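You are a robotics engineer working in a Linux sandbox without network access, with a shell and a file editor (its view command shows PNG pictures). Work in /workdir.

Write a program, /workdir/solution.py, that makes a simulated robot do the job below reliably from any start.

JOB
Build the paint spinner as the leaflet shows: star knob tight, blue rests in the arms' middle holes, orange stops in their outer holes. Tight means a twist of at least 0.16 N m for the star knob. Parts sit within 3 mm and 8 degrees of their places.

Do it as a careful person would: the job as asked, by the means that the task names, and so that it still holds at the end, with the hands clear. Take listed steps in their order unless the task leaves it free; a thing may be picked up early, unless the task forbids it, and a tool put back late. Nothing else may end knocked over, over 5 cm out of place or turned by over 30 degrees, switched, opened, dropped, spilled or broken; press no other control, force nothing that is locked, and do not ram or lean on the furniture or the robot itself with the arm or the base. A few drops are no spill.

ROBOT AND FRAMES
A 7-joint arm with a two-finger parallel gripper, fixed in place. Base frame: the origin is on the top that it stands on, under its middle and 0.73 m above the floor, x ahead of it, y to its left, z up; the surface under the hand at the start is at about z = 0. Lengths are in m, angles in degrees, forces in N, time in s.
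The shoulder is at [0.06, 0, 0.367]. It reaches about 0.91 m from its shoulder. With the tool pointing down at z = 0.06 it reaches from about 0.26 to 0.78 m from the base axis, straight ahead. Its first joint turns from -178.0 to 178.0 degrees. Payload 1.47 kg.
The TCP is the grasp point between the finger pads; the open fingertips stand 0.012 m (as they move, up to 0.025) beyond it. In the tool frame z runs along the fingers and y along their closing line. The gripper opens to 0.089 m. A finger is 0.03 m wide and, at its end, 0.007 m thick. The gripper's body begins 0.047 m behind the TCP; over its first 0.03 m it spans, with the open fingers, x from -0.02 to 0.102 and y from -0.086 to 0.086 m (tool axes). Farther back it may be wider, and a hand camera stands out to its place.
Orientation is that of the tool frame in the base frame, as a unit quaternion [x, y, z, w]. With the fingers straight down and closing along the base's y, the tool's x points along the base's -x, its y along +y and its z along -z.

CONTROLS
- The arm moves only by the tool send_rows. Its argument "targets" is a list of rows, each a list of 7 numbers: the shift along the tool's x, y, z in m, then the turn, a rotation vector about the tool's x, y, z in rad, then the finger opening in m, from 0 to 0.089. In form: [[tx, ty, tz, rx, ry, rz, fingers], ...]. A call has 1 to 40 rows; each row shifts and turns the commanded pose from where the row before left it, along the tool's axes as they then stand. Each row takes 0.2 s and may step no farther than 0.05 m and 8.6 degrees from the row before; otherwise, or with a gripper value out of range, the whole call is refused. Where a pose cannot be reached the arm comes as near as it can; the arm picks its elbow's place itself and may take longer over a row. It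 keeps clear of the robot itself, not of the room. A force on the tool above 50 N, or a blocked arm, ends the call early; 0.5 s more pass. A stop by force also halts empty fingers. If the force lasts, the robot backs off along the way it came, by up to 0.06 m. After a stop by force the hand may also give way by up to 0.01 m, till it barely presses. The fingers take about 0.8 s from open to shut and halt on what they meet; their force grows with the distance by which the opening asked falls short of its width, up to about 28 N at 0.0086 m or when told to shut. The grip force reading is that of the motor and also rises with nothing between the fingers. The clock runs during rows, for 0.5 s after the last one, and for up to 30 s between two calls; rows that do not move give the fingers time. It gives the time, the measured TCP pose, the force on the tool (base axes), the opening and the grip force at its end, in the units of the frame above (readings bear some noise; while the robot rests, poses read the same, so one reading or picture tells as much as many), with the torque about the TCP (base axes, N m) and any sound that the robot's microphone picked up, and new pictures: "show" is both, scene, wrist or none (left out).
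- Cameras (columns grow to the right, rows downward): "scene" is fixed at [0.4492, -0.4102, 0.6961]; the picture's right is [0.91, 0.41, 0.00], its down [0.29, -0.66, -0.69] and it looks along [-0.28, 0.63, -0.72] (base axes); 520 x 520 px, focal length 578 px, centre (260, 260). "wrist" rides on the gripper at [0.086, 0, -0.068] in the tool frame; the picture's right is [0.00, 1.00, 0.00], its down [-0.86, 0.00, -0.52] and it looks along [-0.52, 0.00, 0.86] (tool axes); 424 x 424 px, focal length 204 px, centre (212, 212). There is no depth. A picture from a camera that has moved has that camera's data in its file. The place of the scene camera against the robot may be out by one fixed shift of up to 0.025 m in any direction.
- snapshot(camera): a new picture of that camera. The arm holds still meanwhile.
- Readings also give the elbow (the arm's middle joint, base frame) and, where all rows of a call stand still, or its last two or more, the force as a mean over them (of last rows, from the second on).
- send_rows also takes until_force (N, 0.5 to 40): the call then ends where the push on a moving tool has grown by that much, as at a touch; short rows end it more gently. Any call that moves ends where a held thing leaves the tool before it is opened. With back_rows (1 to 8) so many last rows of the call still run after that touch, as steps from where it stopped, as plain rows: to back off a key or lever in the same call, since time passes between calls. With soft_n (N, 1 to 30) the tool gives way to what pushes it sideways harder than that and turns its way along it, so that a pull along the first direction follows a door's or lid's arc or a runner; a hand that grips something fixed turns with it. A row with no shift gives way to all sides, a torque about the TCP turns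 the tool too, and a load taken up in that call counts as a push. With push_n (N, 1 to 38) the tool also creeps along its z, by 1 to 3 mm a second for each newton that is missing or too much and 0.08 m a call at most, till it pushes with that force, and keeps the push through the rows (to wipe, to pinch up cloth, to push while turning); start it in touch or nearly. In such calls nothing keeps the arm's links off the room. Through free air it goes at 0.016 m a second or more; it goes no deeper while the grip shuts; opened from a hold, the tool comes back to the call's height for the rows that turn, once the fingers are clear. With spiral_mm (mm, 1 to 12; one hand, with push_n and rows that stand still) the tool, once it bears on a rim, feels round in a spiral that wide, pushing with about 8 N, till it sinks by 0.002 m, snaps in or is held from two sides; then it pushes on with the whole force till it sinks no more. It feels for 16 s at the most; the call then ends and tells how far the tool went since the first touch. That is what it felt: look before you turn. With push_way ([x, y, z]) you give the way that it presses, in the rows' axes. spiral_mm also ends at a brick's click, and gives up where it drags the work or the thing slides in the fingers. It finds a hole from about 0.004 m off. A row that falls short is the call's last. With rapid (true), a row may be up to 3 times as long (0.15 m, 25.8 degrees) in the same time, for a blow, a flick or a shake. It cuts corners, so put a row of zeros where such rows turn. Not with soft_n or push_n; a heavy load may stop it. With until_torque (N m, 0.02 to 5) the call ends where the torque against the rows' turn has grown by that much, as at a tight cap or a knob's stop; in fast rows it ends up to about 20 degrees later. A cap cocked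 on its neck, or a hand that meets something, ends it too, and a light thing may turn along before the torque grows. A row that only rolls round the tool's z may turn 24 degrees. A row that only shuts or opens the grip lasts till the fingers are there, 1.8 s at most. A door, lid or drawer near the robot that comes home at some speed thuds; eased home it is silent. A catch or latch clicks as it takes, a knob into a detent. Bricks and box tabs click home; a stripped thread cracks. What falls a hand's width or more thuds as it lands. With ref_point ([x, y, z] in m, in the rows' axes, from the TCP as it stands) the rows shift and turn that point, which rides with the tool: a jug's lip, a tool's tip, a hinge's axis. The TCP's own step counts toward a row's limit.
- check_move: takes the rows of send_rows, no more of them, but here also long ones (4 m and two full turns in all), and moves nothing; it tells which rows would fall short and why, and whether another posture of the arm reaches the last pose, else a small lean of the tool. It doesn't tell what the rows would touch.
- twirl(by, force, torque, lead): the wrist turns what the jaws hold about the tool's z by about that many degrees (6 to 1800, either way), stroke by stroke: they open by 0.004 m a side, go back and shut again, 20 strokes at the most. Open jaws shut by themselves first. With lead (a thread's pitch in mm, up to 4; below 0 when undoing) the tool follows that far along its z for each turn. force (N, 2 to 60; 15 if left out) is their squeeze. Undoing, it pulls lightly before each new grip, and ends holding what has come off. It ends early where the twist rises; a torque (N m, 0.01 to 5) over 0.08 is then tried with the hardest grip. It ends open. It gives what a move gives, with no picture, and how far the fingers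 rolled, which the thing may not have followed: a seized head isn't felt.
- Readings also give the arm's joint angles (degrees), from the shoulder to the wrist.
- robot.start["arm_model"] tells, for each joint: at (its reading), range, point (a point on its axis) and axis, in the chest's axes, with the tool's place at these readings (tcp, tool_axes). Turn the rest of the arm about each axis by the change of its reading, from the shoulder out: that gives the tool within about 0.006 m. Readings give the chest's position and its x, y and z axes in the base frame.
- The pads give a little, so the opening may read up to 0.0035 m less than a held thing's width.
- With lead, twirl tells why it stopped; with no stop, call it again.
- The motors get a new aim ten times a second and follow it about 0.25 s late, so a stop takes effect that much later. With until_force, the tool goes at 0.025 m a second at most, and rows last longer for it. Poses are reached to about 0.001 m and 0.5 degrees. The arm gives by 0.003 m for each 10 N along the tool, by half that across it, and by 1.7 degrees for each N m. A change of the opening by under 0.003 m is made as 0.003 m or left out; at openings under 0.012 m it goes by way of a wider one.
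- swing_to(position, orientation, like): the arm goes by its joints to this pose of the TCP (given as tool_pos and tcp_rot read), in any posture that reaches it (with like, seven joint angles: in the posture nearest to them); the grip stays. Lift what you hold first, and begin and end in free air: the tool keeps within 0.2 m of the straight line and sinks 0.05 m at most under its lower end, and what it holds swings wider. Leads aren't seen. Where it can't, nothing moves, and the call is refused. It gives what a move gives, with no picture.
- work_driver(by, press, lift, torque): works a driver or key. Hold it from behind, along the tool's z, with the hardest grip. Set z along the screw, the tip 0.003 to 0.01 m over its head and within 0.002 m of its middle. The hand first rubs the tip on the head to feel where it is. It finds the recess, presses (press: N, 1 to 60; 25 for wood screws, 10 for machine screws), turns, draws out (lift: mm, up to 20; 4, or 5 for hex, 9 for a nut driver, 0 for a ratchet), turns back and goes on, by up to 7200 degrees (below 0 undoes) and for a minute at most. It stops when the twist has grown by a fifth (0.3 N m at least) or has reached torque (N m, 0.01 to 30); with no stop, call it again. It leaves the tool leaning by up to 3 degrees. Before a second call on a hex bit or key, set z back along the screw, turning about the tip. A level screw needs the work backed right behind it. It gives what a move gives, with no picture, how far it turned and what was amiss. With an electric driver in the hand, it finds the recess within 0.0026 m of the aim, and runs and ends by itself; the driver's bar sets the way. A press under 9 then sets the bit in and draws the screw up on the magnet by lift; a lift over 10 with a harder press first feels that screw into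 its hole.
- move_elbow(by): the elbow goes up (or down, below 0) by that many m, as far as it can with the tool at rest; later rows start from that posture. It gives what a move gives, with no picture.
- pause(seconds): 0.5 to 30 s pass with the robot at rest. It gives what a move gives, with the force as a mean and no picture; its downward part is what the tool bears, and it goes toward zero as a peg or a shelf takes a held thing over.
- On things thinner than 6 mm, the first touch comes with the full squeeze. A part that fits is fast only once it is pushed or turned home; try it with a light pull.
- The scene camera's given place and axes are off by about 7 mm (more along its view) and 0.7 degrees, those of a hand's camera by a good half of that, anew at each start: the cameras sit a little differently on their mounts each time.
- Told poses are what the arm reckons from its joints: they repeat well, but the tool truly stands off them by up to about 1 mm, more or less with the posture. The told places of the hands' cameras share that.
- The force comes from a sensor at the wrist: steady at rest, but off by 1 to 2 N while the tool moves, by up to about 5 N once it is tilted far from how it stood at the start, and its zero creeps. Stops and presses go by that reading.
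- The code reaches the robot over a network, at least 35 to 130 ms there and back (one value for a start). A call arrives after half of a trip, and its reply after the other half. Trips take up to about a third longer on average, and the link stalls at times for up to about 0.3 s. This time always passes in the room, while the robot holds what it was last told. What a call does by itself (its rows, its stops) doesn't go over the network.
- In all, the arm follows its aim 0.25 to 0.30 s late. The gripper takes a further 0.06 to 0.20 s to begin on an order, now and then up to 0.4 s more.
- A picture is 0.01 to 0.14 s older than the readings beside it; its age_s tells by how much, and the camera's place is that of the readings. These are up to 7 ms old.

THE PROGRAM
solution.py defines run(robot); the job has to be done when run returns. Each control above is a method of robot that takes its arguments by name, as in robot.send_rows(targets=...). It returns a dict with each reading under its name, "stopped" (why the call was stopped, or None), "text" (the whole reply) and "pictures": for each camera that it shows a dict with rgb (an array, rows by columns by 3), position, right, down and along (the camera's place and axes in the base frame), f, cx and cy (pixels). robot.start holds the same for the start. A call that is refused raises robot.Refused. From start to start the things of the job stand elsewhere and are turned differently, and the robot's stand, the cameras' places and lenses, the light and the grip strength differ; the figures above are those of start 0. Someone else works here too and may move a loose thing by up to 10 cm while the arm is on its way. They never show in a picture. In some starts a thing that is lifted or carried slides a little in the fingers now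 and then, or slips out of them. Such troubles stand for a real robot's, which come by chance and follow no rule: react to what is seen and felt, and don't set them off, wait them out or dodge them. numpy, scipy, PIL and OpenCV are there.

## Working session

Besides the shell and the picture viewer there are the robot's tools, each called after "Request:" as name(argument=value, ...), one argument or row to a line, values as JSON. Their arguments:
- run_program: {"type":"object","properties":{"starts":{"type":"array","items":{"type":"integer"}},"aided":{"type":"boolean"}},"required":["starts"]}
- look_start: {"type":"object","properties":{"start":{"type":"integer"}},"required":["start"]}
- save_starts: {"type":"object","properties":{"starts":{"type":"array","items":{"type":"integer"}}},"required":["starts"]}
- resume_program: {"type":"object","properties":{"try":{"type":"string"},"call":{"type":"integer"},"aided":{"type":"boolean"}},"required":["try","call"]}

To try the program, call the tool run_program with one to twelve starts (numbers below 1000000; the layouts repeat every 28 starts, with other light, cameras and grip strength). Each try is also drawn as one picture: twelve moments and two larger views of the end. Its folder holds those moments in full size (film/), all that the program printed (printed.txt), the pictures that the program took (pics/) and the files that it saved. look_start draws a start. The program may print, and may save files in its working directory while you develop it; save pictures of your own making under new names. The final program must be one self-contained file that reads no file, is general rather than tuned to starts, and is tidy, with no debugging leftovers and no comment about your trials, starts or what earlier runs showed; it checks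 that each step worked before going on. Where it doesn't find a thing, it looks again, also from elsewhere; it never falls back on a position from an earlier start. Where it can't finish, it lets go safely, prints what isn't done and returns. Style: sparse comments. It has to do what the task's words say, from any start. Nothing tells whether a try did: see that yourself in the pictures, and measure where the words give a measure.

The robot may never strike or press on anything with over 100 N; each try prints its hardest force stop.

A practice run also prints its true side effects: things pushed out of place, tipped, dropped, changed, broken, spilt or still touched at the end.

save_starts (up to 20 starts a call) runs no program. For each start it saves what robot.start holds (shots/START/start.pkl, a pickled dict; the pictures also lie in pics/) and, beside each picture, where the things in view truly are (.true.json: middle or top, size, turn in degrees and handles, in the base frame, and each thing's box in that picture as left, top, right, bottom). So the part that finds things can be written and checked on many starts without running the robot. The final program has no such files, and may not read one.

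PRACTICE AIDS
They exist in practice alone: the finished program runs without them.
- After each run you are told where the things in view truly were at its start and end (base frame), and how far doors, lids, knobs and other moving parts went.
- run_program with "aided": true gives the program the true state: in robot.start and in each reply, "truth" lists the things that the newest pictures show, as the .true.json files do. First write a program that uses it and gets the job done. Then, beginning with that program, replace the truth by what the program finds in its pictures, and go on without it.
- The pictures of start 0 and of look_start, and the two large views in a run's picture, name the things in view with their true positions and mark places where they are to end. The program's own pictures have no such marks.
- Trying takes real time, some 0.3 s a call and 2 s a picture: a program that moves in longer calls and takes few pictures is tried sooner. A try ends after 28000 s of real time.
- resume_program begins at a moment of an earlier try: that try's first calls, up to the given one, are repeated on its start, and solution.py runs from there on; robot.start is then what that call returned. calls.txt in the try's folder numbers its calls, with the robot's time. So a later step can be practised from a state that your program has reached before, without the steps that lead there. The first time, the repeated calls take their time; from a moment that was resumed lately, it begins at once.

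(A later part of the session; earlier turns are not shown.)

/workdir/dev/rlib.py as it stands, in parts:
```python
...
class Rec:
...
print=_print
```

```bash
cd /workdir; cat src/d_match.py src/e_find.py
```

```text
# ---------------------------------------------------------------- matching shapes to pictures

def ramp(value, low, high):
    return np.clip((value - low) / (high - low), 0, 1)


# hue from and to, saturation at which a colour begins and is full, brightness under which it fades
HUES = {"orange": (10, 21, 0.36, 0.56, 12), "wood": (24, 42, 0.13, 0.24, 45), "green": (95, 175, 0.08, 0.18, 8),
        "blue": (200, 226, 0.36, 0.68, 3), "red": (-12, 5, 0.3, 0.45, 15), "yellow": (42, 58, 0.42, 0.55, 15),
        "bluish": (195, 240, 0.1, 0.38, 5)}


def likeness(colour, rgb):
    """How well each pixel suits a colour, from 0 to 1."""
    if colour == "board":
        return np.maximum(likeness("green", rgb), likeness("wood", rgb))
    hsv = cv2.cvtColor(rgb.reshape(1, -1, 3), cv2.COLOR_RGB2HSV).reshape(rgb.shape) if rgb.size else rgb
    hue, chroma, value = hsv[..., 0], hsv[..., 1] * hsv[..., 2], hsv[..., 2]
    if colour in HUES:
        low, high, pale, full, dim = HUES[colour]
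        beyond = np.abs(wrap(hue - (low + high) / 2, 360)) - (high - low) / 2
        like = ramp(beyond, 2 + (high - low) / 5, 0) * ramp(chroma / (value + dim), pale, full)
        return like * (1 - likeness("yellow", rgb)) if colour == "wood" else like
    if colour == "dark":
        return ramp(np.log(value + chroma + 5), np.log(250), np.log(15))
    return ramp(chroma / (value + 40), 0.27, 0.12) * (1 - likeness("green", rgb))


def grey_balance(pictures):
    """Channel gains that make the pictures' light, pale areas grey."""
    rgb = np.concatenate([picture["rgb"][::4, ::4].reshape(-1, 3) for picture in pictures]).astype(float)
    rgb, gains = rgb[(rgb.mean(1) > 95) & (rgb.max(1) < 245)], np.ones(3)
    for share in (0.6, 0.7, 0.8, 0.87):
        pale = rgb[(rgb * gains).min(1) > share * (rgb * gains).max(1)]
        if len(pale) > 100:
            gains = np.median(pale.mean(1, keepdims=True) / pale, 0)
    return gains


class Sight:
    """What the wrist camera can see from a tool pose. `mount` is its pose on the tool, shared by all sights."""

    def __init__(self, picture, tool, opening, mount):
        self.tool, self.mount = tool, mount
        self.hand = [solid.moved(tool) for solid in hand_solids(opening)]
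        self.f, self.centre = picture["f"], np.array([picture["cx"], picture["cy"]]) - 0.5

    @property
    def camera(self):
        return self.tool @ self.mount

    def pixels(self, points):
        """Where points appear, and whether that is within the picture."""
        local = (points - self.camera[:3, 3]) @ self.camera[:3, :3]
        uv = self.f * local[..., :2] / np.maximum(local[..., 2:], 1e-3)
        return uv + self.centre, np.all(np.abs(uv) < self.centre - 4, -1) & (local[..., 2] > 0.02)

    def sees(self, points, blockers):
        free, eye = self.pixels(points)[1], self.camera[:3, 3]
        if free.any():
            flat = points[free]
            middle = flat.mean(0)
            sight, spread = np.linspace(eye, middle, 30), norm(flat - middle).max() + 0.015
            for solid in self.hand + blockers:
                if solid.distance(sight).min() < spread:
                    free[free] = ~solid.hides(points[free], eye, 0.0003 if solid in self.hand else -0.0012)
        return free


class View(Sight):
    def __init__(self, picture, tool, opening, mount, balance):
        super().__init__(picture, tool, opening, mount)
        rgb = np.float32(picture["rgb"] * balance)
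        self.fine, self.coarse = cv2.GaussianBlur(rgb, (0, 0), 0.6), cv2.GaussianBlur(rgb, (0, 0), 1.2)

    def colours(self, uv, coarse=False):
        flat = np.float32(uv).reshape(-1, 2)
        padded = np.resize(flat, (len(flat) // 512 + 1, 512, 2))
        found = cv2.remap(self.coarse if coarse else self.fine, padded, None, cv2.INTER_LINEAR,
                          borderMode=cv2.BORDER_REPLICATE)
        return found.reshape(-1, 3)[:len(flat)].reshape(uv.shape[:-1] + (3,))


def contrast(change):
    grey = change.mean(-1, keepdims=True)
    return grey[..., 0] ** 2 + 1.5 * ((change - grey) ** 2).sum(-1)


class Match:
    """The picture's edges beside a shape's edges, for several poses of the shape at once."""

    def __init__(self, shape, poses, view, blockers, reach):
        camera = view.camera
        eyes = np.einsum("hji,hj->hi", poses[:, :3, :3], camera[:3, 3] - poses[:, :3, 3])
        front = [eyes @ normal.T > (normal * shape.points).sum(1) for normal in (shape.one, shape.other)]
        h, i = np.nonzero((front[0] != front[1]) | (front[0] & shape.sharp))
        for solid in shape.solids:
            free = ~solid.hides(shape.points[i], eyes[h], -0.0004)
            h, i = h[free], i[free]
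        points = np.einsum("nij,nj->ni", poses[h, :3, :3], shape.points[i]) + poses[h, :3, 3]
        free = view.sees(points, blockers)
        h, i, points = h[free], i[free], points[free]
        outline = front[0][h, i] != front[1][h, i]

        ray = (points - camera[:3, 3]) @ camera[:3, :3]
        turn = camera[:3, :3].T @ poses[h, :3, :3]
        stretch, outward = (np.einsum("nij,nj->ni", turn, v) for v in (shape.stretch[i], shape.one[i] + shape.other[i]))
        across = np.cross(ray, stretch)
        length = norm(across[:, :2]) + 1e-12
        across *= (np.where((across * outward).sum(1) < 0, -1, 1) / length)[:, None]
        self.pose, self.points, self.uv = h, points, view.pixels(points)[0]
        self.slope = view.f / ray[:, 2:] * across @ camera[:3, :3].T
        self.weight = np.minimum(view.f * length / ray[:, 2] ** 2, 6) * np.where(outline, 1, 0.5)
        self.offset, self.support = self.scan(shape.colour, view, across[:, :2], outline, reach)

    def scan(self, colour, view, normal, outline, reach):
        step = 1 if reach <= 4 else reach / 4
        steps = np.arange(-np.ceil(reach / step) - 2, np.ceil(reach / step) + 3) * step
        line = self.uv[:, None] + steps[:, None] * normal[:, None]
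        aside = 0.8 * step * normal[:, None, ::-1] * (1, -1)
        left, right = view.colours(line + aside, step > 1.4), view.colours(line - aside, step > 1.4)
        rgb = (left + right) / 2
        change = contrast(rgb[:, 2:] - rgb[:, :-2]) - contrast(left - right)[:, 1:-1]
        edge = np.sqrt(np.maximum(change, 0))
        before, here, after = edge[:, :-2], edge[:, 1:-1], edge[:, 2:]
        offset = steps[2:-2] + step * np.clip((after - before) / (4 * here - 2 * before - 2 * after + 1e-9), -0.5, 0.5)
        faint = 0.1 * (rgb[:, 2:-2].mean(-1) + 40)
        support = here ** 2 / (here ** 2 + faint ** 2) * (here >= np.maximum(before, after))
        like = likeness(colour, rgb)
        if colour == "dark":
            like = ramp(like - like.min(1, keepdims=True), 0.03, 0.15)
        inside, outside = (likeness("bluish", rgb) if colour == "blue" else like)[:, :-4], like[:, 4:]  # blur pales blue
        support *= np.where(outline[:, None], (0.2 + 0.8 * inside) * (1 - 0.6 * outside * (colour != "metal")),
                            0.3 + 0.7 * np.maximum(inside, outside))
        best = np.argmax(support * np.exp(-(offset / reach) ** 2 * 1.5), 1)[:, None]
        return np.take_along_axis(offset, best, 1)[:, 0], np.take_along_axis(support, best, 1)[:, 0]

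    def trust(self, scale):
        return self.weight * self.support / (1 + (self.offset / scale) ** 2) ** 2

    def totals(self, count):
        """For each pose, the length of edge that the picture bears out and the length that should show."""
        borne = self.weight * self.support * np.exp(-(self.offset / 1.2) ** 2)
        return np.array([np.bincount(self.pose, values, count) for values in (borne, self.weight)])


def stiffness(shift, turn, frame=np.eye(4)):
    """How firmly a pose is believed, from its spreads along and about the frame's axes."""
    axes = np.kron(np.eye(2), frame[:3, :3])
    return axes @ np.diag(np.r_[np.ones(3) * shift, np.ones(3) * turn] ** -2.0) @ axes.T


def nudged(shape, poses, steps):
    middle = carry(poses, shape.middle[None])[..., 0, :]
    return pose(middle + steps[..., :3], steps[..., 3:]) @ shifted(poses, -middle)


def refine(shape, starts, views, blockers, belief, reaches, poses=None):
    """Draws the poses onto the pictures' edges, searching by each reach in turn (pixels)."""
    poses, count = starts if poses is None else poses, len(starts)
    for reach in reaches:
        middle = carry(poses, shape.middle[None])[:, 0]
        drift = np.c_[middle - carry(starts, shape.middle[None])[:, 0], turn_of(poses @ np.swapaxes(starts, 1, 2))]
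        A, b = np.tile(belief, (count, 1, 1)), -drift @ belief
        for view in views:
            match = Match(shape, poses, view, blockers, reach)
            J = np.c_[match.slope, np.cross(match.points - middle[match.pose], match.slope)]
            weighted = J * (match.trust(0.6 * reach) / reach ** 2)[:, None]
            np.add.at(A, match.pose, weighted[:, :, None] * J[:, None])
            np.add.at(b, match.pose, weighted * match.offset[:, None])
        poses = nudged(shape, poses, 1.2 * np.linalg.solve(A, b[..., None])[..., 0])
    return poses


def judge(shape, poses, views, blockers):
    """For each pose, the share of its edges that the views bear out, and a merit for choosing among poses."""
    borne, due = sum(Match(shape, poses, view, blockers, 2).totals(len(poses)) for view in views)
    sunk = np.maximum(0, -0.003 - (poses[:, 2, :3] @ shape.points.T).min(1) - poses[:, 2, 3])
    return borne / (due + 15), borne - (0.4 + 20 * sunk) * due


def agreement(shape, T, views, blockers):
    return judge(shape, T[None], views, blockers)[0][0]


# ---------------------------------------------------------------- finding things

CELL = 0.0025
LEAFLET_WIDTH, LEAFLET_TOP, LEAFLET_SLOPE = 0.42, 0.268, rad(63)


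class Plan:
    """Several views laid over each other on level planes, as seen from above."""

    def __init__(self, views, blockers, low=(-0.4, -0.9), high=(0.95, 0.9)):
        self.views, self.low = views, np.array(low)
        self.size = tuple(np.int32((np.array(high) - low) / CELL))
        self.weights, self.likes = [], {}
        for view in views:
            side, eye = len(view.fine), view.camera[:3, 3]
            uv = np.mgrid[1.5:side:4, 1.5:side:4].T
            rays = np.dstack([(uv - view.centre) / view.f, np.ones(uv.shape[:2])]) @ view.camera[:3, :3].T
            depth = (eye[2] - 0.015) / np.maximum(-rays[..., 2], 1e-3)
            seen = view.sees(eye + rays * depth[..., None], blockers) & (unit(rays)[..., 2] < -0.5)
            weight = cv2.erode(np.float32(seen / depth * unit(rays)[..., 2] ** 2), np.ones((3, 3)))
            self.weights.append(cv2.resize(weight, (side, side)))

    def spread(self, view, image, z):
        to_camera = inverse(view.camera)[:3] @ [[CELL, 0, self.low[0]], [0, CELL, self.low[1]], [0, 0, z], [0, 0, 1]]
        lens = np.array([[view.f, 0, view.centre[0]], [0, view.f, view.centre[1]], [0, 0, 1]])
        return cv2.warpPerspective(image, lens @ to_camera, self.size, flags=cv2.INTER_LINEAR | cv2.WARP_INVERSE_MAP)

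    def mean(self, layers, z):
        """The weighted mean of one flattened layer per view, zero where nothing is seen, and where that is."""
        weights = [self.spread(view, weight, z) for view, weight in zip(self.views, self.weights)]
        return sum(w * layer for w, layer in zip(weights, layers)) / (sum(weights) + 0.2), 1 - 0.2 / (sum(weights) + 0.2)

    def colour(self, colour, z):
        if colour not in self.likes:
            self.likes[colour] = [np.float32(likeness(colour, view.fine)) for view in self.views]
        return self.mean([self.spread(view, like, z) for view, like in zip(self.views, self.likes[colour])], z)

    def edges(self, z):
        return self.mean([edge_directions(self.spread(view, view.fine, z)) for view in self.views], z)[0]

    def place(self, row, column, z):
        return np.array([self.low[0] + column * CELL, self.low[1] + row * CELL, z])


def edge_directions(rgb):
    """Edges as complex numbers of up to unit size, turned by twice their normal's angle."""
    across, down, third = cv2.Sobel(rgb, -1, 1, 0), cv2.Sobel(rgb, -1, 0, 1), np.full(3, 1 / 3, np.float32)
    field = (across ** 2 - down ** 2) @ third + 2j * ((across * down) @ third)
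    return field / (np.abs(field) + (0.5 * (rgb @ third + 40)) ** 2)


def grid_round(radius):
    span = np.arange(-int(radius / CELL) - 1, int(radius / CELL) + 2) * CELL
    return span + 1j * span[:, None]


def filtered(image, kernel):
    return cv2.filter2D(np.float32(image), -1, np.float32(kernel / np.abs(kernel).sum()), borderType=cv2.BORDER_CONSTANT)


def share(colour_map, patch):
    like, seen = colour_map
    return filtered(like, patch) / (filtered(seen, patch) + 0.05)


def bar_responses(shape, plan):
    length, width = shape.points[:, :2].max(0)
    wood, green = plan.colour("wood", 0.02), plan.colour("green", 0.008)
    for yaw in rad(np.arange(0, 180, 4 if shape is ARM else 6)):
        at = grid_round(shape.radius + 0.02) * np.exp(-1j * yaw)
        beyond = np.maximum(np.abs(at.real) - length, np.abs(at.imag) - width)
        inside, round_it = beyond < 0, np.abs(beyond - 0.011) < 0.007
        if shape is ARM:
            response = filtered(wood[0], inside) - 1.5 * share(wood, round_it)
        elif shape is PEG_BOARD:
            response = np.minimum(share(wood, beyond < -0.015), 1.5 * share(green, inside & (beyond > -0.013)))
        else:
            response = np.minimum(share(wood, inside) + filtered(green[0], inside), 3 * filtered(green[0], inside))
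        yield response - (shape is not ARM) * share(green, round_it), 0.015 if shape is ARM else shape.height / 2, yaw


def disc_responses(shape, plan):
    radius = 0.0165 if shape is KNOB else shape.radius
    at = grid_round(radius + 0.016)
    heights = {FOOT: (0.01,), HUB: (0.02, 0.03), BEARING: (0.009, 0.017), KNOB: (0.015, 0.028)}
    for z in heights.get(shape, (0.01, 0.024, 0.038)):
        like, round_it = plan.colour(shape.colour, z), np.abs(np.abs(at) - radius - 0.01) < 0.004
        response = share(like, np.abs(at) < 0.9 * radius)
        if shape is KNOB:
            sides = [share(like, round_it & ((at * 1j ** k).real > 0.7 * np.abs(at))) for k in range(4)]
            response = 5 * (response - (np.max(sides, 0) + np.median(sides, 0)) / 2)
        else:
            response -= share(like, round_it)
        if shape in heights:
            edges, ring = plan.edges(z), np.exp(-((np.abs(at) - radius) / 0.002) ** 2 + 2j * np.angle(at))
            response = 0.4 * response + 0.64 * (filtered(edges.real, ring.real) + filtered(edges.imag, ring.imag))
        yield response, {FOOT: 0.043, HUB: z - 0.006, BEARING: z - 0.004, KNOB: z - 0.005}.get(shape, z), 0.0


def spots(shape, plan, count):
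    """The likeliest places for the middle of a shape, best first."""
    best, where = -1, 0
    for response, z, yaw in (bar_responses if shape.turns == 2 else disc_responses)(shape, plan):
        best, where = np.maximum(best, response), np.where(response > best, z + 1j * yaw, where)
    found = []
    while len(found) < count and best.max() > 0.15:
        row, column = np.unravel_index(best.argmax(), best.shape)
        found.append((pose(plan.place(row, column, where[row, column].real), Z * where[row, column].imag), best.max()))
        apart = np.maximum(shape.points[:, :2].max(0), 0.02) / CELL
        cv2.ellipse(best, ((float(column), float(row)), 2 * apart, np.degrees(where[row, column].imag)), -1, -1)
    return found


def attitudes(shape):
    """The ways a shape may lie, about its middle."""
    if shape is ARM:
        level = [pose(X * x, X * rad(roll)) for roll in (0, 30, 90, 150, 180, 210, 270, 330) for x in (-0.012, 0, 0.012)]
        propped = [pose(Z * abs(pitch) / 20) @ spin(Y, pitch) @ spin(X, rad(roll))
                   for pitch in (-0.25, -0.1, 0.1, 0.25) for roll in (0, 90, 180, 270)]
        return np.array(level + propped)
    if shape in GROUNDED:
        return np.array([pose(shift, Z * yaw) for shift in (0 * X, X / 150, -X / 150, Y / 150, -Y / 150) for yaw in (0, 0.05, -0.05)])
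    tilts = {0: 1, 22: 5, 60: 9, 90: 12, 125: 9, 180: 1}
    spins = np.arange(3) * 2 * np.pi / 3 / shape.turns if shape.turns else [0]
    tipped = [spin(heading(2 * np.pi * k / count), rad(tilt)) for tilt, count in tilts.items() for k in range(count)]
    return np.array([T @ spin(Z, angle) for T in tipped for angle in spins] + [shifted(spin(Z, angle), Z * rise)
                    for rise in (-0.008, 0, 0.008) for angle in np.r_[spins, spins + np.mean(spins) / 2]])


def levelled(shape, T):
    """The pose turned about the shape's middle till its axis is plumb."""
    up = T[:3, 2] * np.sign(T[2, 2])
    return nudged(shape, T, np.r_[0, 0, 0, unit(np.cross(up, Z)) * np.arccos(min(up[2], 1))])


def identify(shape, starts, views, blockers):
    """The pose that the views bear out best, searched from several starts, and its agreement."""
    distance = min(norm(view.camera[:3, 3] - starts[0, :3, 3]) for view in views)
    wide = np.clip(1.7 / distance, 4.5, 10)
    belief = stiffness(0.012, 0.01 if shape in GROUNDED else 0.25)
    belief[5, 5] = 0.25 ** -2
    poses = refine(shape, starts, views, blockers, belief, (wide, 0.7 * wide, 4, 3))
    poses = poses[np.argsort(-judge(shape, poses, views, blockers)[1])[:6]]
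    shakes = np.r_[np.zeros((1, 6)), np.eye(6)[:3] * 0.003, np.eye(6)[:3] * -0.003]
    if shape not in GROUNDED:
        shakes = np.r_[shakes, [np.r_[poses[0, :3, 2] * rise, poses[0, :3, 0] * np.pi] for rise in (-0.003, 0, 0.003)]]
    poses = np.concatenate([poses[1:], nudged(shape, poses[0], shakes)])
    poses = refine(shape, poses, views, blockers, belief, (4, 3, 3, 2, 2))
    scores, merits = judge(shape, poses, views, blockers)
    best, score = poses[merits.argmax()], scores[merits.argmax()]
    if shape is BEARING and best[2, 2] < 0:
        best = nudged(shape, best, np.r_[0, 0, 0, best[:3, 0] * np.pi])
    if abs(best[2, 2]) > np.cos(rad(12)):
        level = refine(shape, levelled(shape, best)[None], views, blockers, stiffness(0.005, (1e-3, 1e-3, 0.2)), (3, 2, 2))[0]
        level_score = agreement(shape, level, views, blockers)
        if level_score > score - 0.04:
            return level, level_score
    return best, score


def find_leaflet(views, blockers):
    """The standing leaflet as solids, from the features that its views share; empty if it isn't seen."""
    sift, features, points = cv2.SIFT_create(contrastThreshold=0.02), [], []
    for view in views:
        keys, marks = sift.detectAndCompute(cv2.resize(np.uint8(np.minimum(view.fine.mean(-1), 255)), None, fx=2, fy=2), None)
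        if len(keys) > 10:
            uv = (np.array([key.pt for key in keys]) - 0.5) / 2
            rays = unit(np.c_[(uv - view.centre) / view.f, np.ones(len(uv))]) @ view.camera[:3, :3].T
            features.append((view.camera[:3, 3], rays, unit(np.sqrt(marks))))
    for (eye, rays, marks), (other_eye, other_rays, other_marks) in itertools.combinations(features, 2):
        base = other_eye - eye
        fits = np.abs(unit(np.cross(base, rays)) @ other_rays.T) < 0.02
        alike = np.where(fits, marks @ other_marks.T, 0)
        i = np.flatnonzero((alike.argmax(0)[alike.argmax(1)] == np.arange(len(rays))) & (alike.max(1) > 0.88))
        a, b = rays[i], other_rays[alike.argmax(1)[i]]
        cos = (a * b).sum(1)
        along = (a @ base - cos * (b @ base)) / (1 - cos ** 2 + 1e-9)
        at = eye + a * along[:, None]
        points.append(at[(cos < 0.98) & (along > 0.1) & (along < 0.9) & (at[:, 2] > 0.03) & (at[:, 2] < LEAFLET_TOP)])
    points = np.concatenate(points + [np.zeros((0, 3))])
    if len(points) < 20:
        return []
    backs = heading(rad(np.arange(0, 360, 1.0)))
    depths = backs @ points.T - points[:, 2] / np.tan(LEAFLET_SLOPE)
    votes = np.array([np.convolve(np.histogram(row, 500, (-1, 1))[0], (1, 2, 2, 2, 1), "same") for row in depths])
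    way, step = np.unravel_index(votes.argmax(), votes.shape)
    on_sheet = np.abs(depths[way] - (step + 0.5) / 250 + 1) < 0.008
    frame = spin(Z, rad(way)) @ pose(X * np.median(depths[way, on_sheet]))
    side = np.sort(carry(inverse(frame), points[on_sheet])[:, 1])
    side = side[np.abs(side - np.median(side)) < LEAFLET_WIDTH]
    if len(side) < 15 or np.ptp(points[on_sheet, 2]) < 0.1:
        return []
    low, high = min(side[2] - 0.02, side[-3] - LEAFLET_WIDTH + 0.005), max(side[-3] + 0.02, side[2] + LEAFLET_WIDTH - 0.005)
    sheet = box((-0.007, low, -0.01), (0.05, high, LEAFLET_TOP / np.sin(LEAFLET_SLOPE) + 0.004))
    return [sheet.moved(frame @ spin(Y, np.pi / 2 - LEAFLET_SLOPE)), box((0.07, low, 0), (0.2, high, 0.13)).moved(frame),
            box((0.13, low, 0), (0.18, high, LEAFLET_TOP)).moved(frame)]


def find_cloths(plan):
    """Boxes round the heaps of coloured cloth, level by level."""
    solids = []
    for z in (0.02, 0.05, 0.08):
        cloth = cv2.blur(plan.colour("red", z)[0] + plan.colour("yellow", z)[0], (5, 5))
        heap = cv2.morphologyEx(np.uint8(cloth > 0.6), cv2.MORPH_OPEN, np.ones((9, 9)))
        for contour in cv2.findContours(heap, cv2.RETR_EXTERNAL, cv2.CHAIN_APPROX_SIMPLE)[0]:
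            (column, row), size, angle = cv2.minAreaRect(contour)
            if z == 0.02 or any(solid.distance(plan.place(row, column, z - 0.03)) < 0 for solid in solids):
                half = np.r_[np.array(size) * CELL * 0.43, 0.02]
                solids.append(Solid(pose(plan.place(row, column, z), Z * rad(angle)), half))
    return solids


class Thing:
    """A thing on the table; once it is mounted, `base` is the thing that it rides on."""

    def __init__(self, shape, T, sure=True):
        self.shape, self.T, self.sure = shape, T, sure
        self.home, self.base, self.tries = T, None, 0

    @property
    def middle(self):
        return carry(self.T, self.shape.middle[None])[0]

    @property
    def solids(self):
        return [solid.moved(self.T) for solid in self.shape.solids]


def solids_of(things, *but):
    return [solid for thing in things if thing not in but for solid in thing.solids]


def calibrate(mount, things, views, blockers, reaches):
    """Adjusts the camera's mount and the things' poses together till all views agree."""
    for reach in reaches:
        A, b = np.zeros((6 * len(things) + 6,) * 2), np.zeros(6 * len(things) + 6)
        A[:6, :6] = stiffness((0.002, 0.002, 0.005), 0.006)
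        error = inverse(CAMERA) @ mount
        b[:6] = -A[:6, :6] @ np.r_[error[:3, 3], turn_of(error)]
        for k, thing in enumerate(things, 1):
            own, others = np.r_[6 * k:6 * k + 6], blockers + solids_of(things, thing)
            A[np.ix_(own, own)] += stiffness(0.004, 0.03)
            if thing.shape in GROUNDED:
                ground = np.array([0, 0, 0.0005 ** -2, 0.002 ** -2, 0.002 ** -2, 0])
                A[own, own] += ground
                b[own] += ground * np.r_[-thing.T[:3, 3], np.cross(thing.T[:3, 2], Z)]
            for view in views:
                match, camera = Match(thing.shape, thing.T[None], view, others, reach), view.camera
                borne, due = match.weight @ match.support, match.weight.sum()
                if borne > 0.35 * due:
                    J = np.c_[-match.slope @ camera[:3, :3], np.cross(match.slope, match.points - camera[:3, 3]) @ camera[:3, :3],
                              match.slope, np.cross(match.points - thing.middle, match.slope)]
                    weighted, both = J.T * match.trust(0.6 * reach) / reach ** 2, np.r_[:6, own]
                    A[np.ix_(both, both)] += weighted @ J
                    b[both] += weighted @ match.offset
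        steps = 1.2 * np.linalg.solve(A, b).reshape(-1, 6)
        mount[:] = mount @ pose(steps[0, :3], steps[0, 3:])
        for thing, step in zip(things, steps[1:]):
            thing.T = nudged(thing.shape, thing.T, step)


def clearest(views, point, blockers):
    probes = point + np.r_[np.eye(3), -np.eye(3)] * 0.012
    return sorted(views, key=lambda view: -view.sees(probes, blockers).mean() / norm(view.camera[:3, 3] - point))[:4]


def discover(shape, plan, known, blockers, count, refuted=()):
    """Up to so many new things of a shape in the plan's views, best first; refuted ones count against their places."""
    found, best = [], 0
    for T, response in spots(shape, plan, count + sum(thing.shape is shape for thing in [*known, *refuted]) + 3):
        doubt = 0.6 ** sum(thing.shape is shape and norm(thing.middle - T[:3, 3]) < 0.025 for thing in refuted)
        taken = crowded(Thing(shape, shifted(T, Z * 0.004) @ pose(-shape.middle)), known)
        in_reach = norm(T[:3, 3] - SHOULDER) < 0.87 and STAND[1].distance(T[:3, 3]) > 0.01
        if in_reach and not taken and (len(found) < count or response > 0.5 * best):
            T, score = identify(shape, T @ attitudes(shape) @ pose(-shape.middle), clearest(plan.views, T[:3, 3], blockers),
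                                blockers + solids_of(known))
            if score > 0.22 and Thing(shape, T).middle[2] < 0.13:
                found.append((doubt * (response + score), Thing(shape, T, score > 0.35)))
                best = max(best, doubt * response)
    new = []
    for _, thing in sorted(found, key=lambda entry: -entry[0]):
        if len(new) < count and not crowded(thing, known + new):
            new.append(thing)
    return new


def crowded(thing, things):
    """Whether another thing takes up the room that this one would need."""
    boards = (PARTS_BOARD, PEG_BOARD)
    if thing.shape in boards:
        return any(solid.distance(thing.middle) < 0.04 for solid in solids_of(t for t in things if t.shape in boards))
    core = carry(thing.T, thing.shape.middle + np.outer((0, 0.08, -0.08) if thing.shape is ARM else (0,), X))
    return any(solid.distance(core).min() < (-0.003 if other.shape in boards else 0.003)
               for other in things for solid in other.solids)
```

```bash
cd /workdir; cat dev/hook.py dev/rlib.py dev/vlib.py; export OMP_NUM_THREADS=1 OPENBLAS_NUM_THREADS=1; time python3 dev/t32.py
```

```text
# ================================================================ development only
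import pickle, time, copy, os
np.set_printoptions(precision=1, suppress=True, linewidth=200)
KIND={'spinner foot':FOOT,'thrust bearing':BEARING,'spinner hub':HUB,'spinner arm':ARM,'star knob':KNOB,'blue canvas rest':REST,'orange canvas stop':STOP,'spinner parts board':PARTS_BOARD,'peg board':PEG_BOARD}
SHAPES={s.name:s for s in KIND.values()}
Shape.__reduce__=lambda s:(SHAPES.get,(s.name,))
_print=print; LOG=None
def note(*a): QUIET or _print(*a,file=LOG,flush=True)
QUIET=False
def print(*a,**k):
    _print(*a,flush=True)
    if LOG: note('>>>',*a)
class Proxy:
    def __init__(s,robot):
        s.r=robot; s.start=robot.start; s.Refused=robot.Refused; s.n=0; s.log=[]; s.truth=robot.start.get('truth') or []; s.t=0
    def __getattr__(s,name):
        f=getattr(s.r,name)
        def call(**k):
            s.n+=1
            try: r=f(**k)
            except s.Refused as e:
                note('   REFUSED',s.n,name,str(e)[:150]); s.log.append((name,k,str(e))); raise
            if name=='snapshot': s.truth=r.get('truth') or []
            s.t=r.get('time_s',s.t)
            keep=dict(r)
            if r.get('pictures'): keep['pictures']={c:{**p,'rgb':cv2.imencode('.png',p['rgb'])[1]} for c,p in r['pictures'].items()}
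            s.log.append((name,k,keep))
            if r.get('stopped') and (VERBOSE or 'changed by as much' not in r['stopped']): note('   stop',s.n,name,r['stopped'][:50],r.get('contact_force'),r.get('tool_pos'))
            if name=='twirl': note('   twirl',r['tool_pos'],r['width'],r['text'].split('chest axes')[1].split('\n',1)[-1].replace('\n','; ')[:200])
            return r
        return call
VERBOSE=False
def err(b,th,T=None):
    T=th.T if T is None else T
    m=carry(T,th.shape.middle[None])[0]
    c=[t for t in b.robot.truth if KIND.get(t['name']) is th.shape]
    if not c: return f'at {m*1000} tilt {np.degrees(tilt_of(T)):.0f}'
    t=min(c,key=lambda t:norm(np.array(t['centre'])-m))
    out=f"err {(m-t['centre'])*1000} tilt {np.degrees(tilt_of(T)):.0f}/{t['tilt']}"
    if th.shape in (ARM,HUB): out+=f" yaw {wrap(np.degrees(bearing_of(T[:3,0]))-t['yaw'],360/th.shape.turns):.1f}"
    return out+f" true {np.array(t['centre'])*1000}"
def say(b,*a): note(f'[{b.robot.n} {b.robot.t:.0f}s]',*a)
def after(cls,name,tell):
    f=getattr(cls,name)
    def g(self,*a,**k):
        r=f(self,*a,**k); tell(self,r,*a,**k); return r
    setattr(cls,name,g)
def hold_text(b):
    T=b.arm.T; g=b.grip
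    return f"tool az {np.degrees(bearing_of(T[:3,0])):.0f} lean {np.degrees(np.arcsin(T[2,0])):.0f} side {np.degrees(np.arcsin(T[2,1])):.0f} grip {g[:3,3]*1000} pitch {np.degrees(np.arctan2(g[0,2],-g[2,2])):.1f} w {b.arm.opening}"
after(Builder,'take_stock',lambda b,r:say(b,'stock',{s.name[:6]:len(b.all(s)) for s in STOCK if len(b.all(s))!=STOCK[s]},'leaflet',len(b.leaflet),'cloths',len(b.cloths)))
after(Bench,'learn_camera',lambda b,r,*a:say(b,'camera',(inverse(CAMERA)@b.mount)[:3,3]*1000,np.degrees(turn_of(inverse(CAMERA)@b.mount))))
after(Bench,'identify',lambda b,r,th,v:say(b,' identify',th.shape.name,len(v),f'{r[1]:.2f}',err(b,th,r[0])))
after(Bench,'confirm',lambda b,r,th:say(b,' confirm',err(b,th)))
after(Bench,'follow_spinner',lambda b,r,v,s:say(b,' spinner',len(v),r,'|'.join(err(b,t).split(' true')[0] for t in [b.foot]+(b.mounted(ARM) or b.mounted(HUB)))))
after(Builder,'grasp',lambda b,r,th,*a:say(b,' grasp',th.shape.name,hold_text(b)))
after(Builder,'measure_grip',lambda b,r,v:say(b,' in hand',f'{agreement(b.held.shape,b.held.T,[v],b.blockers(b.held)):.2f}',err(b,b.held).split(' true')[0],hold_text(b)))
after(Builder,'lower',lambda b,r,seat,off:say(b,' lower',r,f'{b.height_over(seat)*1000:.1f}',b.arm.reply['contact_force'],off*1000))
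after(Builder,'find_on_seat',lambda b,r,th,seat,v,*a:(r is not None or th in b.things) and say(b,' seat',th.shape.name,None if r is None else round(r*1000,1),f'{agreement(th.shape,th.T,v,b.blockers(th)):.2f}',err(b,th)))
after(Builder,'slide_foot',lambda b,r,s:r and say(b,' slid',s*1000,round(np.degrees(b.cross)),err(b,b.foot)))
after(Builder,'inspect',lambda b,r:say(b,'inspected',len(b.mounted(REST)),len(b.mounted(STOP))))
after(Builder,'put_down',lambda b,r,*a:say(b,' put down',hold_text(b)))
after(Builder,'turn_over',lambda b,r,th:say(b,' turned over',b.arm.reply['contact_force'],hold_text(b)))
after(Builder,'mount_part',lambda b,r,th:say(b,'MOUNTED',th.shape.name))
STATE=('mount','balance','things','leaflet','cloths','held','grip','surveys','cross','calibrated','stocked','tight')
STATES={}
_step=Builder.step
def step(b):
    STATES[b.robot.n]=pickle.dumps({k:(None if getattr(b,k) is UNSEEN else [(t.shape.name,t.T,b.things.index(t.base) if t.base else None,t.home,t.tries,t.sure) for t in b.things] if k=='things' else [(s.T,s.half,s.round) for s in getattr(b,k)] if k in('leaflet','cloths') else getattr(b,k)) for k in STATE if k!='held'})
    if b.robot.n>STOP_AT: raise KeyboardInterrupt
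    return _step(b)
Builder.step=step
def restore(b,blob):
    d=pickle.loads(blob); b.calibrated=d.get('surveyed',False)
    for k,v in d.items():
        if k=='things':
            b.things=[Thing(SHAPES[n],T) for n,T,*_ in v]
            for t,(n,T,base,home,tries,*sure) in zip(b.things,v): t.base,t.home,t.tries,t.sure=None if base is None else b.things[base],home,tries,(sure or [True])[0]
        elif k in('leaflet','cloths'): setattr(b,k,UNSEEN if v is None else [Solid(*s) for s in v])
        else: setattr(b,k,v)
DROPS={}; RNG=np.random.default_rng(1)
_hover=Builder.hover
def hover(b):
    name=b.held.shape.name
    if DROPS.get(name,0)>0 and RNG.random()<0.7+0.3*(STOCK[b.held.shape]==1):
        DROPS[name]-=1
        access=b.seat_access(b.held,b.grip[None],-0.0005)
        if cheapest(0,access) is not None:
            route=b.arm.route(access.q[access.best(0)],0.025) or b.arm.route(access.q[access.best(0)],0.012)
            if route:
                path=np.concatenate([np.linspace(p,q,20) for p,q in zip([b.arm.q]+route,route)]); k=int(RNG.uniform(0.1,1)*(len(path)-1))
                b.arm.travel(path[k]); rest=tool_pose(path[-1:])[0][:3,3]-b.arm.T[:3,3]
                goal=shifted(b.arm.T,unit(rest)*min(norm(rest),0.06))@pose(turn=RNG.normal(size=3)*(0.1,0.05,0.1))
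                b.arm.order=min(OPEN,b.arm.opening+0.012); b.arm.line(goal,0.02); say(b,'DROPPED',name,b.arm.T[:3,3]*1000)
                b.arm.line(shifted(b.arm.T,Z*0.03)); b.arm.fingers(0)
                raise Trouble('test drop')
    return _hover(b)
Builder.hover=hover
RESUME=TWEAK=None; STOP_AT=1000; SEED=0
def run(robot):
    global LOG; LOG=open('log.txt','w')
    p=Proxy(robot); global RNG; RNG=np.random.default_rng(int(robot.start['pictures']['wrist']['rgb'].sum()) if robot.start.get('pictures') else SEED)
    if RESUME:
        old=pickle.load(open(f'/workdir/runs/{RESUME[0]}/rec.pkl','rb'))
        last=[r for n,k,r in old['log'][:RESUME[1]] if isinstance(r,dict) and 'tool_pos' in r][-1]
        p.start={**last,'pictures':old['start']['pictures']}; p.n=RESUME[1]; p.log=old['log'][:p.n]
    b=Builder(p)
    if RESUME: restore(b,old['states'][RESUME[1]]); b.arm.order=b.arm.opening
    if TWEAK: TWEAK(b)
    try: b.build()
    except KeyboardInterrupt: pass
    finally:
        pickle.dump(dict(start=dict(p.start),log=p.log,states=STATES),open('rec.pkl','wb'))
        print('END calls',p.n,'pictures',sum(n=='snapshot' for n,_,_ in p.log))
_seen=set(); _say=print
def print(*a,**k):
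    if a and a[0] in _seen: return note('>>>',*a)
    _seen.add(a[0] if a else 0); _say(*a)
exec(open('dev/vlib.py').read())
_tp=true_pose
exec(compile(open('dev/hook.py').read(),'dev/hook.py','exec'))
class Rec:
    def __init__(s,name):
        d=pickle.load(open(f'runs/{name}/rec.pkl','rb')); s.log,s.states,s.start=d['log'],d['states'],d['start']
    def reply(s,n):
        r=s.log[n-1][2]
        if isinstance(r,dict) and r.get('pictures'): r={**r,'pictures':{c:{**p,'rgb':cv2.imdecode(p['rgb'],1)} for c,p in r['pictures'].items()}}
        return r
    def last(s,n): return ([s.start]+[r for _,_,r in s.log[:n] if isinstance(r,dict) and 'tool_pos' in r])[-1]
    def snaps(s,a=0,b=None): return [i+1 for i,(n,_,_) in enumerate(s.log) if n=='snapshot' and a<=i+1<=(b or 1e9)]
    def bench(s,n):
        """builder in the state of the last step at or before call n, with a robot that replays from there"""
        k=max(k for k in s.states if k<=n); rec=s
        class Robot:
            class Refused(Exception): pass
            start={**s.last(k),'pictures':s.start['pictures']}; n=k
            def __getattr__(r,name):
                def call(**kw):
                    r.n+=1
                    if r.n>len(rec.log) or rec.log[r.n-1][0]!=name: print('diverged',r.n,name); raise KeyboardInterrupt
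                    if isinstance(rec.log[r.n-1][2],str): raise r.Refused(rec.log[r.n-1][2])
                    return rec.reply(r.n)
                return call
        p=Proxy(Robot()); p.n=k; b=Builder(p); restore(b,s.states[k]); return b
    def view(s,n,b):
        l=s.last(n); return View(s.reply(n)['pictures']['wrist'],pose(l['tool_pos'],Rotation.from_quat(l['tcp_rot']).as_rotvec()),l['width'],b.mount,b.balance)
    def truth(s,n,shape,near):
        return _tp(min((t for t in s.log[n-1][2]['truth'] if KIND.get(t['name']) is shape),key=lambda t:norm(np.array(t['centre'])-near)))
print=_print
import glob,pickle,time,sys,os,warnings
for _f in sorted(glob.glob('src/*.py')): exec(compile(open(_f).read(),_f,'exec'))
from PIL import Image, ImageDraw
np.set_printoptions(precision=2,suppress=True,linewidth=200)
MOUNTS=pickle.load(open('dev/mounts_c.pkl','rb')) if os.path.exists('dev/mounts_c.pkl') else {}
SETS=sorted(glob.glob('runs/00[89]_start*/data.pkl'),key=lambda f:int(f.split('start')[1].split('/')[0]))
def sno(f): return int(f.split('start')[1].split('/')[0])
KIND={'spinner foot':FOOT,'thrust bearing':BEARING,'spinner hub':HUB,'spinner arm':ARM,'star knob':KNOB,'blue canvas rest':REST,'orange canvas stop':STOP,'spinner parts board':PARTS_BOARD,'peg board':PEG_BOARD}
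def true_pose(t):
    sh=KIND[t['name']]; yaw=rad(t['yaw']+(90 if 'board' in t['name'] else 30 if 'knob' in t['name'] else 0))
    return pose(t['centre'],Z*yaw)@spin(X,rad(t['tilt']))@pose(-sh.middle)
def load(f,mount=None,bal=None):
    d=pickle.load(open(f,'rb')); m=(MOUNTS.get(f,CAMERA) if mount is None else mount).copy()
    if bal is None: bal=grey_balance([s['pic'] for s in d['shots'][:8]]) if 'grey_balance' in globals() else np.ones(3)
    for s in d['shots']: s['view']=View(s['pic'],s['T'],s['w'],m,bal)
    d['mount']=m; return d
def overlay(view,items,blockers=(),size=280,half=None,gamma=0.7):
    sh,T=items[0]; c=carry(T,sh.middle[None]); uv=view.pixels(c)[0][0]; z=carry(inverse(view.camera),c)[0,2]
    r=half or max(sh.radius*2,sh.height)*0.8/z*204; k=size/2/r
    A=np.array([[k,0,size/2-k*uv[0]],[0,k,size/2-k*uv[1]]])
    im=cv2.warpAffine(view.fine,A,(size,size),flags=cv2.INTER_CUBIC); im=np.ascontiguousarray((np.clip(im/255,0,1)**gamma*255).astype('u1'))
    for sh,T in items:
        m=Match(sh,T[None],view,list(blockers),2); s=m.support*np.exp(-(m.offset/1.2)**2)
        for p,q in zip(m.uv@A[:,:2].T+A[:,2],s): cv2.circle(im,(int(p[0]*8),int(p[1]*8)),8,(0,255,0) if q>0.3 else (255,0,255),-1,shift=3)
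    return im
def sheet(tiles,cols=6,name='pics/m.png'):
    h,w=tiles[0].shape[:2]; W=Image.new('RGB',(w*cols,h*((len(tiles)+cols-1)//cols)))
    for k,t in enumerate(tiles): W.paste(Image.fromarray(t),(k%cols*w,k//cols*h))
    W.save(name)
[335.4 302.1  11.6] [ 0.9 -0.4  0. ] leaflet gap [np.float64(-1.3), np.float64(71.9), np.float64(131.9)] [ 0.6  0.6 -0.5]
-5.4 [-2.6  6.1 -7.5] [3.8 7.8 5. ] {'leaf': (-4, 13), 'table': (-2, 21), 'rotor': (27, -1), 'foot': (11, 14), 'stand': (50, 50)}
-5.7 [ 2.2  4.5 -8.7] [-3.8 -7.8 -5. ] {'leaf': (-6, 18), 'table': (-4, 19), 'rotor': (15, -1), 'foot': (6, 9), 'stand': (50, 50)}
-5.7 [ 2.2  4.5 -8.7] [3.8 7.8 5. ] {'leaf': (-6, 18), 'table': (-4, 19), 'rotor': (15, -1), 'foot': (6, 9), 'stand': (50, 50)}
-6.0 [ 2.2  4.5 -8.7] [-3.8 -7.8 -5. ] {'leaf': (-6, 18), 'table': (-4, 19), 'rotor': (16, 0), 'foot': (6, 9), 'stand': (50, 50)}
-6.0 [ 2.2  4.5 -8.7] [3.8 7.8 5. ] {'leaf': (-6, 18), 'table': (-4, 19), 'rotor': (16, 0), 'foot': (6, 9), 'stand': (50, 50)}
-6.2 [-2.6  6.1 -7.5] [3.8 7.8 5. ] {'leaf': (-4, 14), 'table': (-1, 22), 'rotor': (25, -2), 'foot': (11, 13), 'stand': (50, 50)}
-6.4 [-1.2  3.4 -9.3] [-4.3 -8.7 -2.6] {'leaf': (-6, 3), 'table': (3, 35), 'rotor': (20, 14), 'foot': (13, 26), 'stand': (50, 50)}
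-6.4 [-1.2  3.4 -9.3] [4.3 8.7 2.6] {'leaf': (-6, 3), 'table': (3, 35), 'rotor': (20, 14), 'foot': (13, 26), 'stand': (50, 50)}
blue rest [(20, np.float64(0.034)), (59, np.float64(0.008))]
orange stop [(20, np.float64(0.048)), (74, np.float64(0.008))]
star knob [(20, np.float64(0.0243)), (62, np.float64(0.021))]
hub [(20, np.float64(0.031))]
arm [(240, 0.028), (120, 0.028), (36, np.float64(0.014000000000000004))]
0.034 None False
0.008 None False
real	0m1.373s
user	0m1.186s
sys	0m0.149s
```

View /workdir/pics/m.png

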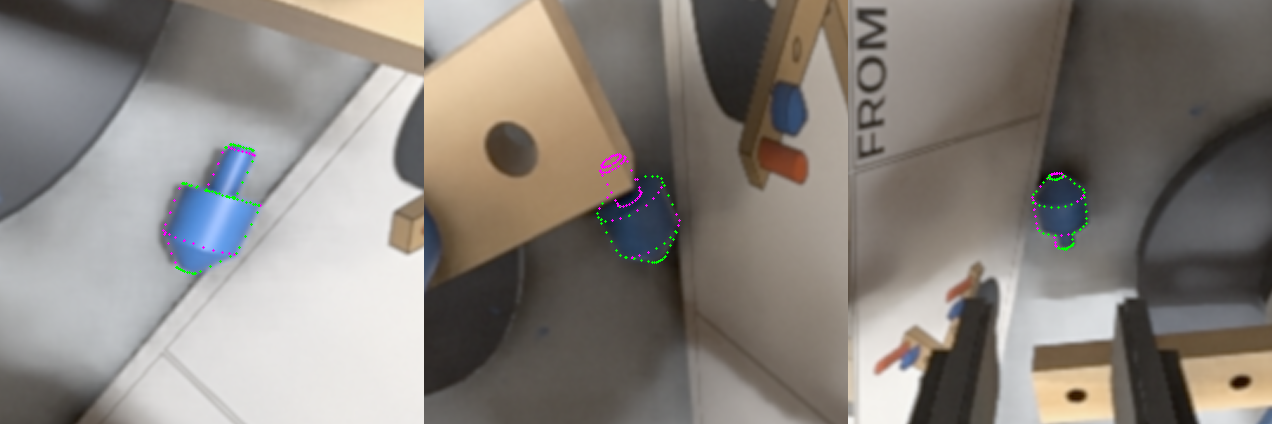

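```bash
cd /workdir; cat dev/lg.sh; dev/lg.sh 026_start49 280 392 200 | head -50; cat > dev/t33.py <<'E'
exec(open('dev/rlib.py').read())
r=Rec('026_start49')
for n in range(330,365):
    name,k,rep=r.log[n-1]
    if isinstance(rep,dict) and 'tool_pos' in rep: print(n,name,rep['time_s'],rep['tool_pos'],rep['width'],rep.get('sound'),[l for l in rep['text'].split('\n') if 'sound' in l or 'heard' in l])
E
python3 dev/t33.py
```

```text
#!/bin/bash
# lg.sh run from to : log lines between call numbers
awk -v a=$2 -v b=$3 '{ if (match($0,/^\[[0-9]+/)) n=substr($0,2,RLENGTH-1)+0; if (n>=a && n<=b) print }' /workdir/runs/$1/log.txt | sed 's/ \+/ /g; s/tilt 0\/0//g; s/\[ /[/g; s/ \]/]/g; s/Trying again/TA/' | cut -c1-${4:-170} | uniq
[283 590s] spinner 4 True err [-0.6 -0.2 1.4] |err [-0.4 0.6 0.4] tilt 180/0 yaw 89.9|err [-0.2 0.4 0.4]  yaw 0.1
[283 590s] inspected 0 0
[283 590s] stock {} leaflet 3 cloths 7
[287 596s] identify blue rest 2 0.49 err [-1. 0.1 0.8] tilt 89/90 true [336. 302. 11.]
[289 600s] identify blue rest 3 0.54 err [-1. 0.1 0.9] tilt 90/90 true [336. 302. 11.]
>>> TA: no way to take the blue rest
[293 614s] identify blue rest 2 0.54 err [-0.8 0. 1.6]  true [299. -20. 27.]
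[297 620s] confirm err [-0.7 -0.3 1.4]  true [299. -20. 27.]
[301 626s] grasp blue rest tool az -4 lean -0 side -0 grip [0. -0. 39.8] pitch -0.0 w 0.022
[307 634s] in hand 0.64 err [-1.2 -0.3 0.6] tilt 1/0 tool az 65 lean 0 side 0 grip [0.5 -0.3 40.2] pitch -0.4 w 0.022
[307 634s] spinner 1 True err [-0.8 -1. 0.1] |err [-0.7 -0.2 0.] tilt 179/0 yaw 89.7|err [-0.5 0.2 0.2]  yaw -0.1
[313 644s] lower True -0.8 [0.1, 0.7, 1.3] [0. -0. 0.]
[317 648s] spinner 1 True err [-0.9 -1.3 0.] |err [-0.8 -0.7 -0.1] tilt 179/0 yaw 89.8|err [-0.7 -0.5 -0.1]  yaw -0.1
[317 648s] seat blue rest 0.2 0.70 err [-0.9 -0.2 -0.1]  true [282. 294. 77.]
[317 648s] MOUNTED blue rest
[321 654s] identify blue rest 2 0.64 err [-0.4 0.2 1.2]  true [332. 14. 27.]
[325 658s] confirm err [-0.4 0.3 1.1]  true [332. 14. 27.]
[331 667s] grasp blue rest tool az -7 lean -0 side 0 grip [0.5 -0. 40.5] pitch -0.0 w 0.022
[337 674s] in hand 0.44 err [-0.6 0.5 0.7] tilt 1/1 tool az -25 lean 0 side 0 grip [0.4 -0.3 40.9] pitch -0.4 w 0.022
[337 674s] spinner 1 True err [-1.4 -0.4 0.2] |err [-1. -0.3 0.2] tilt 179/0 yaw 89.9|err [-1.1 -0.3 0.3] tilt 1/0 yaw 0.0
[343 683s] lower True -0.7 [0.1, 0.9, 0.5] [-0. 0. 0.]
[347 687s] spinner 1 True err [-1. 0.2 0.1] |err [-0.6 0.1 0.] tilt 179/0 yaw 89.6|err [-0.7 0.3 0.2] tilt 2/0 yaw 0.1
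[347 687s] seat blue rest 0.0 0.57 err [-0.3 1. -0.1] tilt 1/0 true [320. 187. 77.]
[347 687s] MOUNTED blue rest
[351 692s] identify blue rest 2 0.63 err [-1. 0.3 1.8]  true [365. 49. 27.]
[355 695s] confirm err [-0.7 0.2 1.5]  true [365. 49. 27.]
[359 702s] grasp blue rest tool az 2 lean 0 side -0 grip [0.4 -0. 40.3] pitch -0.0 w 0.0216
[366 711s] in hand 0.63 err [-0.2 0.1 0.3] tilt 1/0 tool az 155 lean -0 side 0 grip [-0. -0.1 41.] pitch 0.7 w 0.0216
[366 711s] spinner 1 True err [0.4 -0.6 0.] |err [-0.7 -0.4 0.3] tilt 179/0 yaw 89.6|err [-0.1 -0.3 -0.2]  yaw 0.1
[372 720s] lower True 0.1 [0.6, 0.5, 0.9] [0. 0. 0.]
[376 724s] spinner 1 True err [0.2 -1. -0.1] |err [-0.7 -0.6 -0.2] tilt 179/0 yaw 89.4|err [-0.5 -0.6 -0.5]  yaw -0.3
[376 724s] seat blue rest -0.0 0.69 err [-0.7 -0.2 0.]  true [176. 256. 77.]
[376 724s] MOUNTED blue rest
[381 730s] identify blue rest 2 0.48 err [-0.6 0.3 0.8] tilt 89/90 true [336. 302. 11.]
[384 735s] identify blue rest 3 0.48 err [-0.6 0.1 0.6] tilt 90/90 true [336. 302. 11.]
>>> TA: no way to take the blue rest
[389 750s] identify blue rest 2 0.46 err [-1. -0.3 -0.2] tilt 88/90 true [336. 302. 11.]
[391 752s] identify blue rest 3 0.51 err [-1.2 -0.2 0.1] tilt 90/90 true [336. 302. 11.]
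>>> TA: no way to take the blue rest
330 send_rows 666.0 [0.3311, 0.0147, 0.0515] 0.0356 None []
331 send_rows 667.2 [0.3311, 0.0147, 0.0516] 0.022 None []
332 send_rows 668.5 [0.331, 0.0144, 0.0718] 0.022 None []
333 send_rows 669.7 [0.3306, 0.0148, 0.1113] 0.022 None []
334 swing_to 671.7 [0.3192, 0.1879, 0.1773] 0.022 None []
336 send_rows 674.1 [0.3189, 0.1875, 0.1376] 0.022 None []
338 send_rows 676.1 [0.3199, 0.188, 0.12] 0.022 None []
339 send_rows 677.0 [0.3188, 0.1873, 0.1198] 0.022 None []
340 send_rows 677.8 [0.3199, 0.1879, 0.1212] 0.022 None []
341 send_rows 678.7 [0.3184, 0.1887, 0.1197] 0.022 None []
342 send_rows 679.6 [0.3195, 0.1872, 0.1197] 0.022 None []
343 send_rows 683.0 [0.3196, 0.188, 0.1004] 0.022 None []
344 send_rows 684.1 [0.3194, 0.1878, 0.1004] 0.0295 None []
345 send_rows 685.8 [0.3196, 0.1879, 0.1327] 0.0295 None []
346 send_rows 686.9 [0.3203, 0.188, 0.1724] 0.0295 None []
348 swing_to 688.6 [0.3539, 0.0566, 0.099] 0.0295 None []
350 swing_to 691.6 [0.3628, 0.0156, 0.1304] 0.0295 None []
352 send_rows 693.2 [0.3627, 0.0157, 0.1302] 0.0356 None []
353 swing_to 695.2 [0.3636, 0.0489, 0.1116] 0.0356 None []
356 send_rows 698.0 [0.3649, 0.0495, 0.0713] 0.0356 None []
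357 send_rows 699.5 [0.3642, 0.0486, 0.0554] 0.0356 None []
358 send_rows 700.5 [0.3639, 0.0496, 0.0518] 0.0356 None []
359 send_rows 701.8 [0.3639, 0.0496, 0.0518] 0.0216 None []
360 send_rows 703.0 [0.3636, 0.0495, 0.0711] 0.0216 None []
361 send_rows 704.1 [0.3638, 0.0495, 0.112] 0.0216 None []
362 swing_to 705.4 [0.3641, 0.0493, 0.1631] 0.0216 None []
363 swing_to 708.1 [0.1754, 0.2567, 0.1771] 0.0216 None []
```

```bash
cd /workdir; cat > dev/t33.py <<'E'
exec(open('dev/rlib.py').read())
for nm in sorted(os.listdir('runs')):
    if not os.path.exists(f'runs/{nm}/rec.pkl') or int(nm[:3])<19: continue
    try: r=Rec(nm)
    except Exception as e: continue
    prev=None
    for n,(name,k,rep) in enumerate(r.log,1):
        if isinstance(rep,dict) and 'tool_pos' in rep:
            if rep['stopped'] and ('left' in rep['stopped'] or 'slip' in rep['stopped'] or 'leaves' in rep['stopped']): print(nm,n,name,prev['time_s'],prev['tool_pos'],'->',rep['time_s'],rep['tool_pos'],rep['width'],rep['stopped'][:80])
            prev=rep
E
python3 dev/t33.py; dev/lg.sh 026_start49 255 283 200
```

```text
021_start1 358 send_rows 669.1 [0.3864, 0.1216, 0.0607] -> 670.2 [0.386, 0.1207, 0.1006] 0.0 stopped in row 2: the held thing left the tool; the commanded pose is now the me
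023_start9 157 swing_to 249.3 [-0.0267, 0.3973, 0.0978] -> 251.8 [0.2118, 0.2392, 0.1802] 0.0 the held thing left the tool; the commanded pose is now the measured one
024_start9 157 swing_to 249.3 [-0.0267, 0.3973, 0.0978] -> 251.8 [0.2118, 0.2392, 0.1802] 0.0 the held thing left the tool; the commanded pose is now the measured one
025_start9 157 swing_to 249.3 [-0.0267, 0.3973, 0.0978] -> 251.8 [0.2118, 0.2392, 0.1802] 0.0 the held thing left the tool; the commanded pose is now the measured one
026_start49 259 swing_to 556.4 [0.4669, 0.0264, 0.1505] -> 558.0 [0.3607, 0.2344, 0.1697] 0.0 the held thing left the tool; the commanded pose is now the measured one
[255 553s] grasp blue rest tool az -13 lean 0 side 0 grip [0.4 0. 40.4] pitch -0.0 w 0.0216
 stop 259 swing_to the held thing left the tool; the commanded pose i [-4.0, 6.6, -0.2] [0.3607, 0.2344, 0.1697]
>>> TA: the arm stopped on its way: the held thing left the tool; the commanded pose is now the measured one
[274 572s] spinner 7 True err [-0.7 1.2 1.1] |err [-0.8 1.2 1.] tilt 179/0 yaw 89.9|err [-0.5 1.3 0.6] tilt 1/0 yaw -0.2
[279 584s] spinner 2 True err [-0.8 -0.1 0.4] |err [-0.2 0.4 0.3] tilt 180/0 yaw 89.9|err [-0.4 0.4 -0.2] tilt 1/0 yaw 0.2
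[283 590s] spinner 4 True err [-0.6 -0.2 1.4] |err [-0.4 0.6 0.4] tilt 180/0 yaw 89.9|err [-0.2 0.4 0.4]  yaw 0.1
[283 590s] inspected 0 0
[283 590s] stock {} leaflet 3 cloths 7
```

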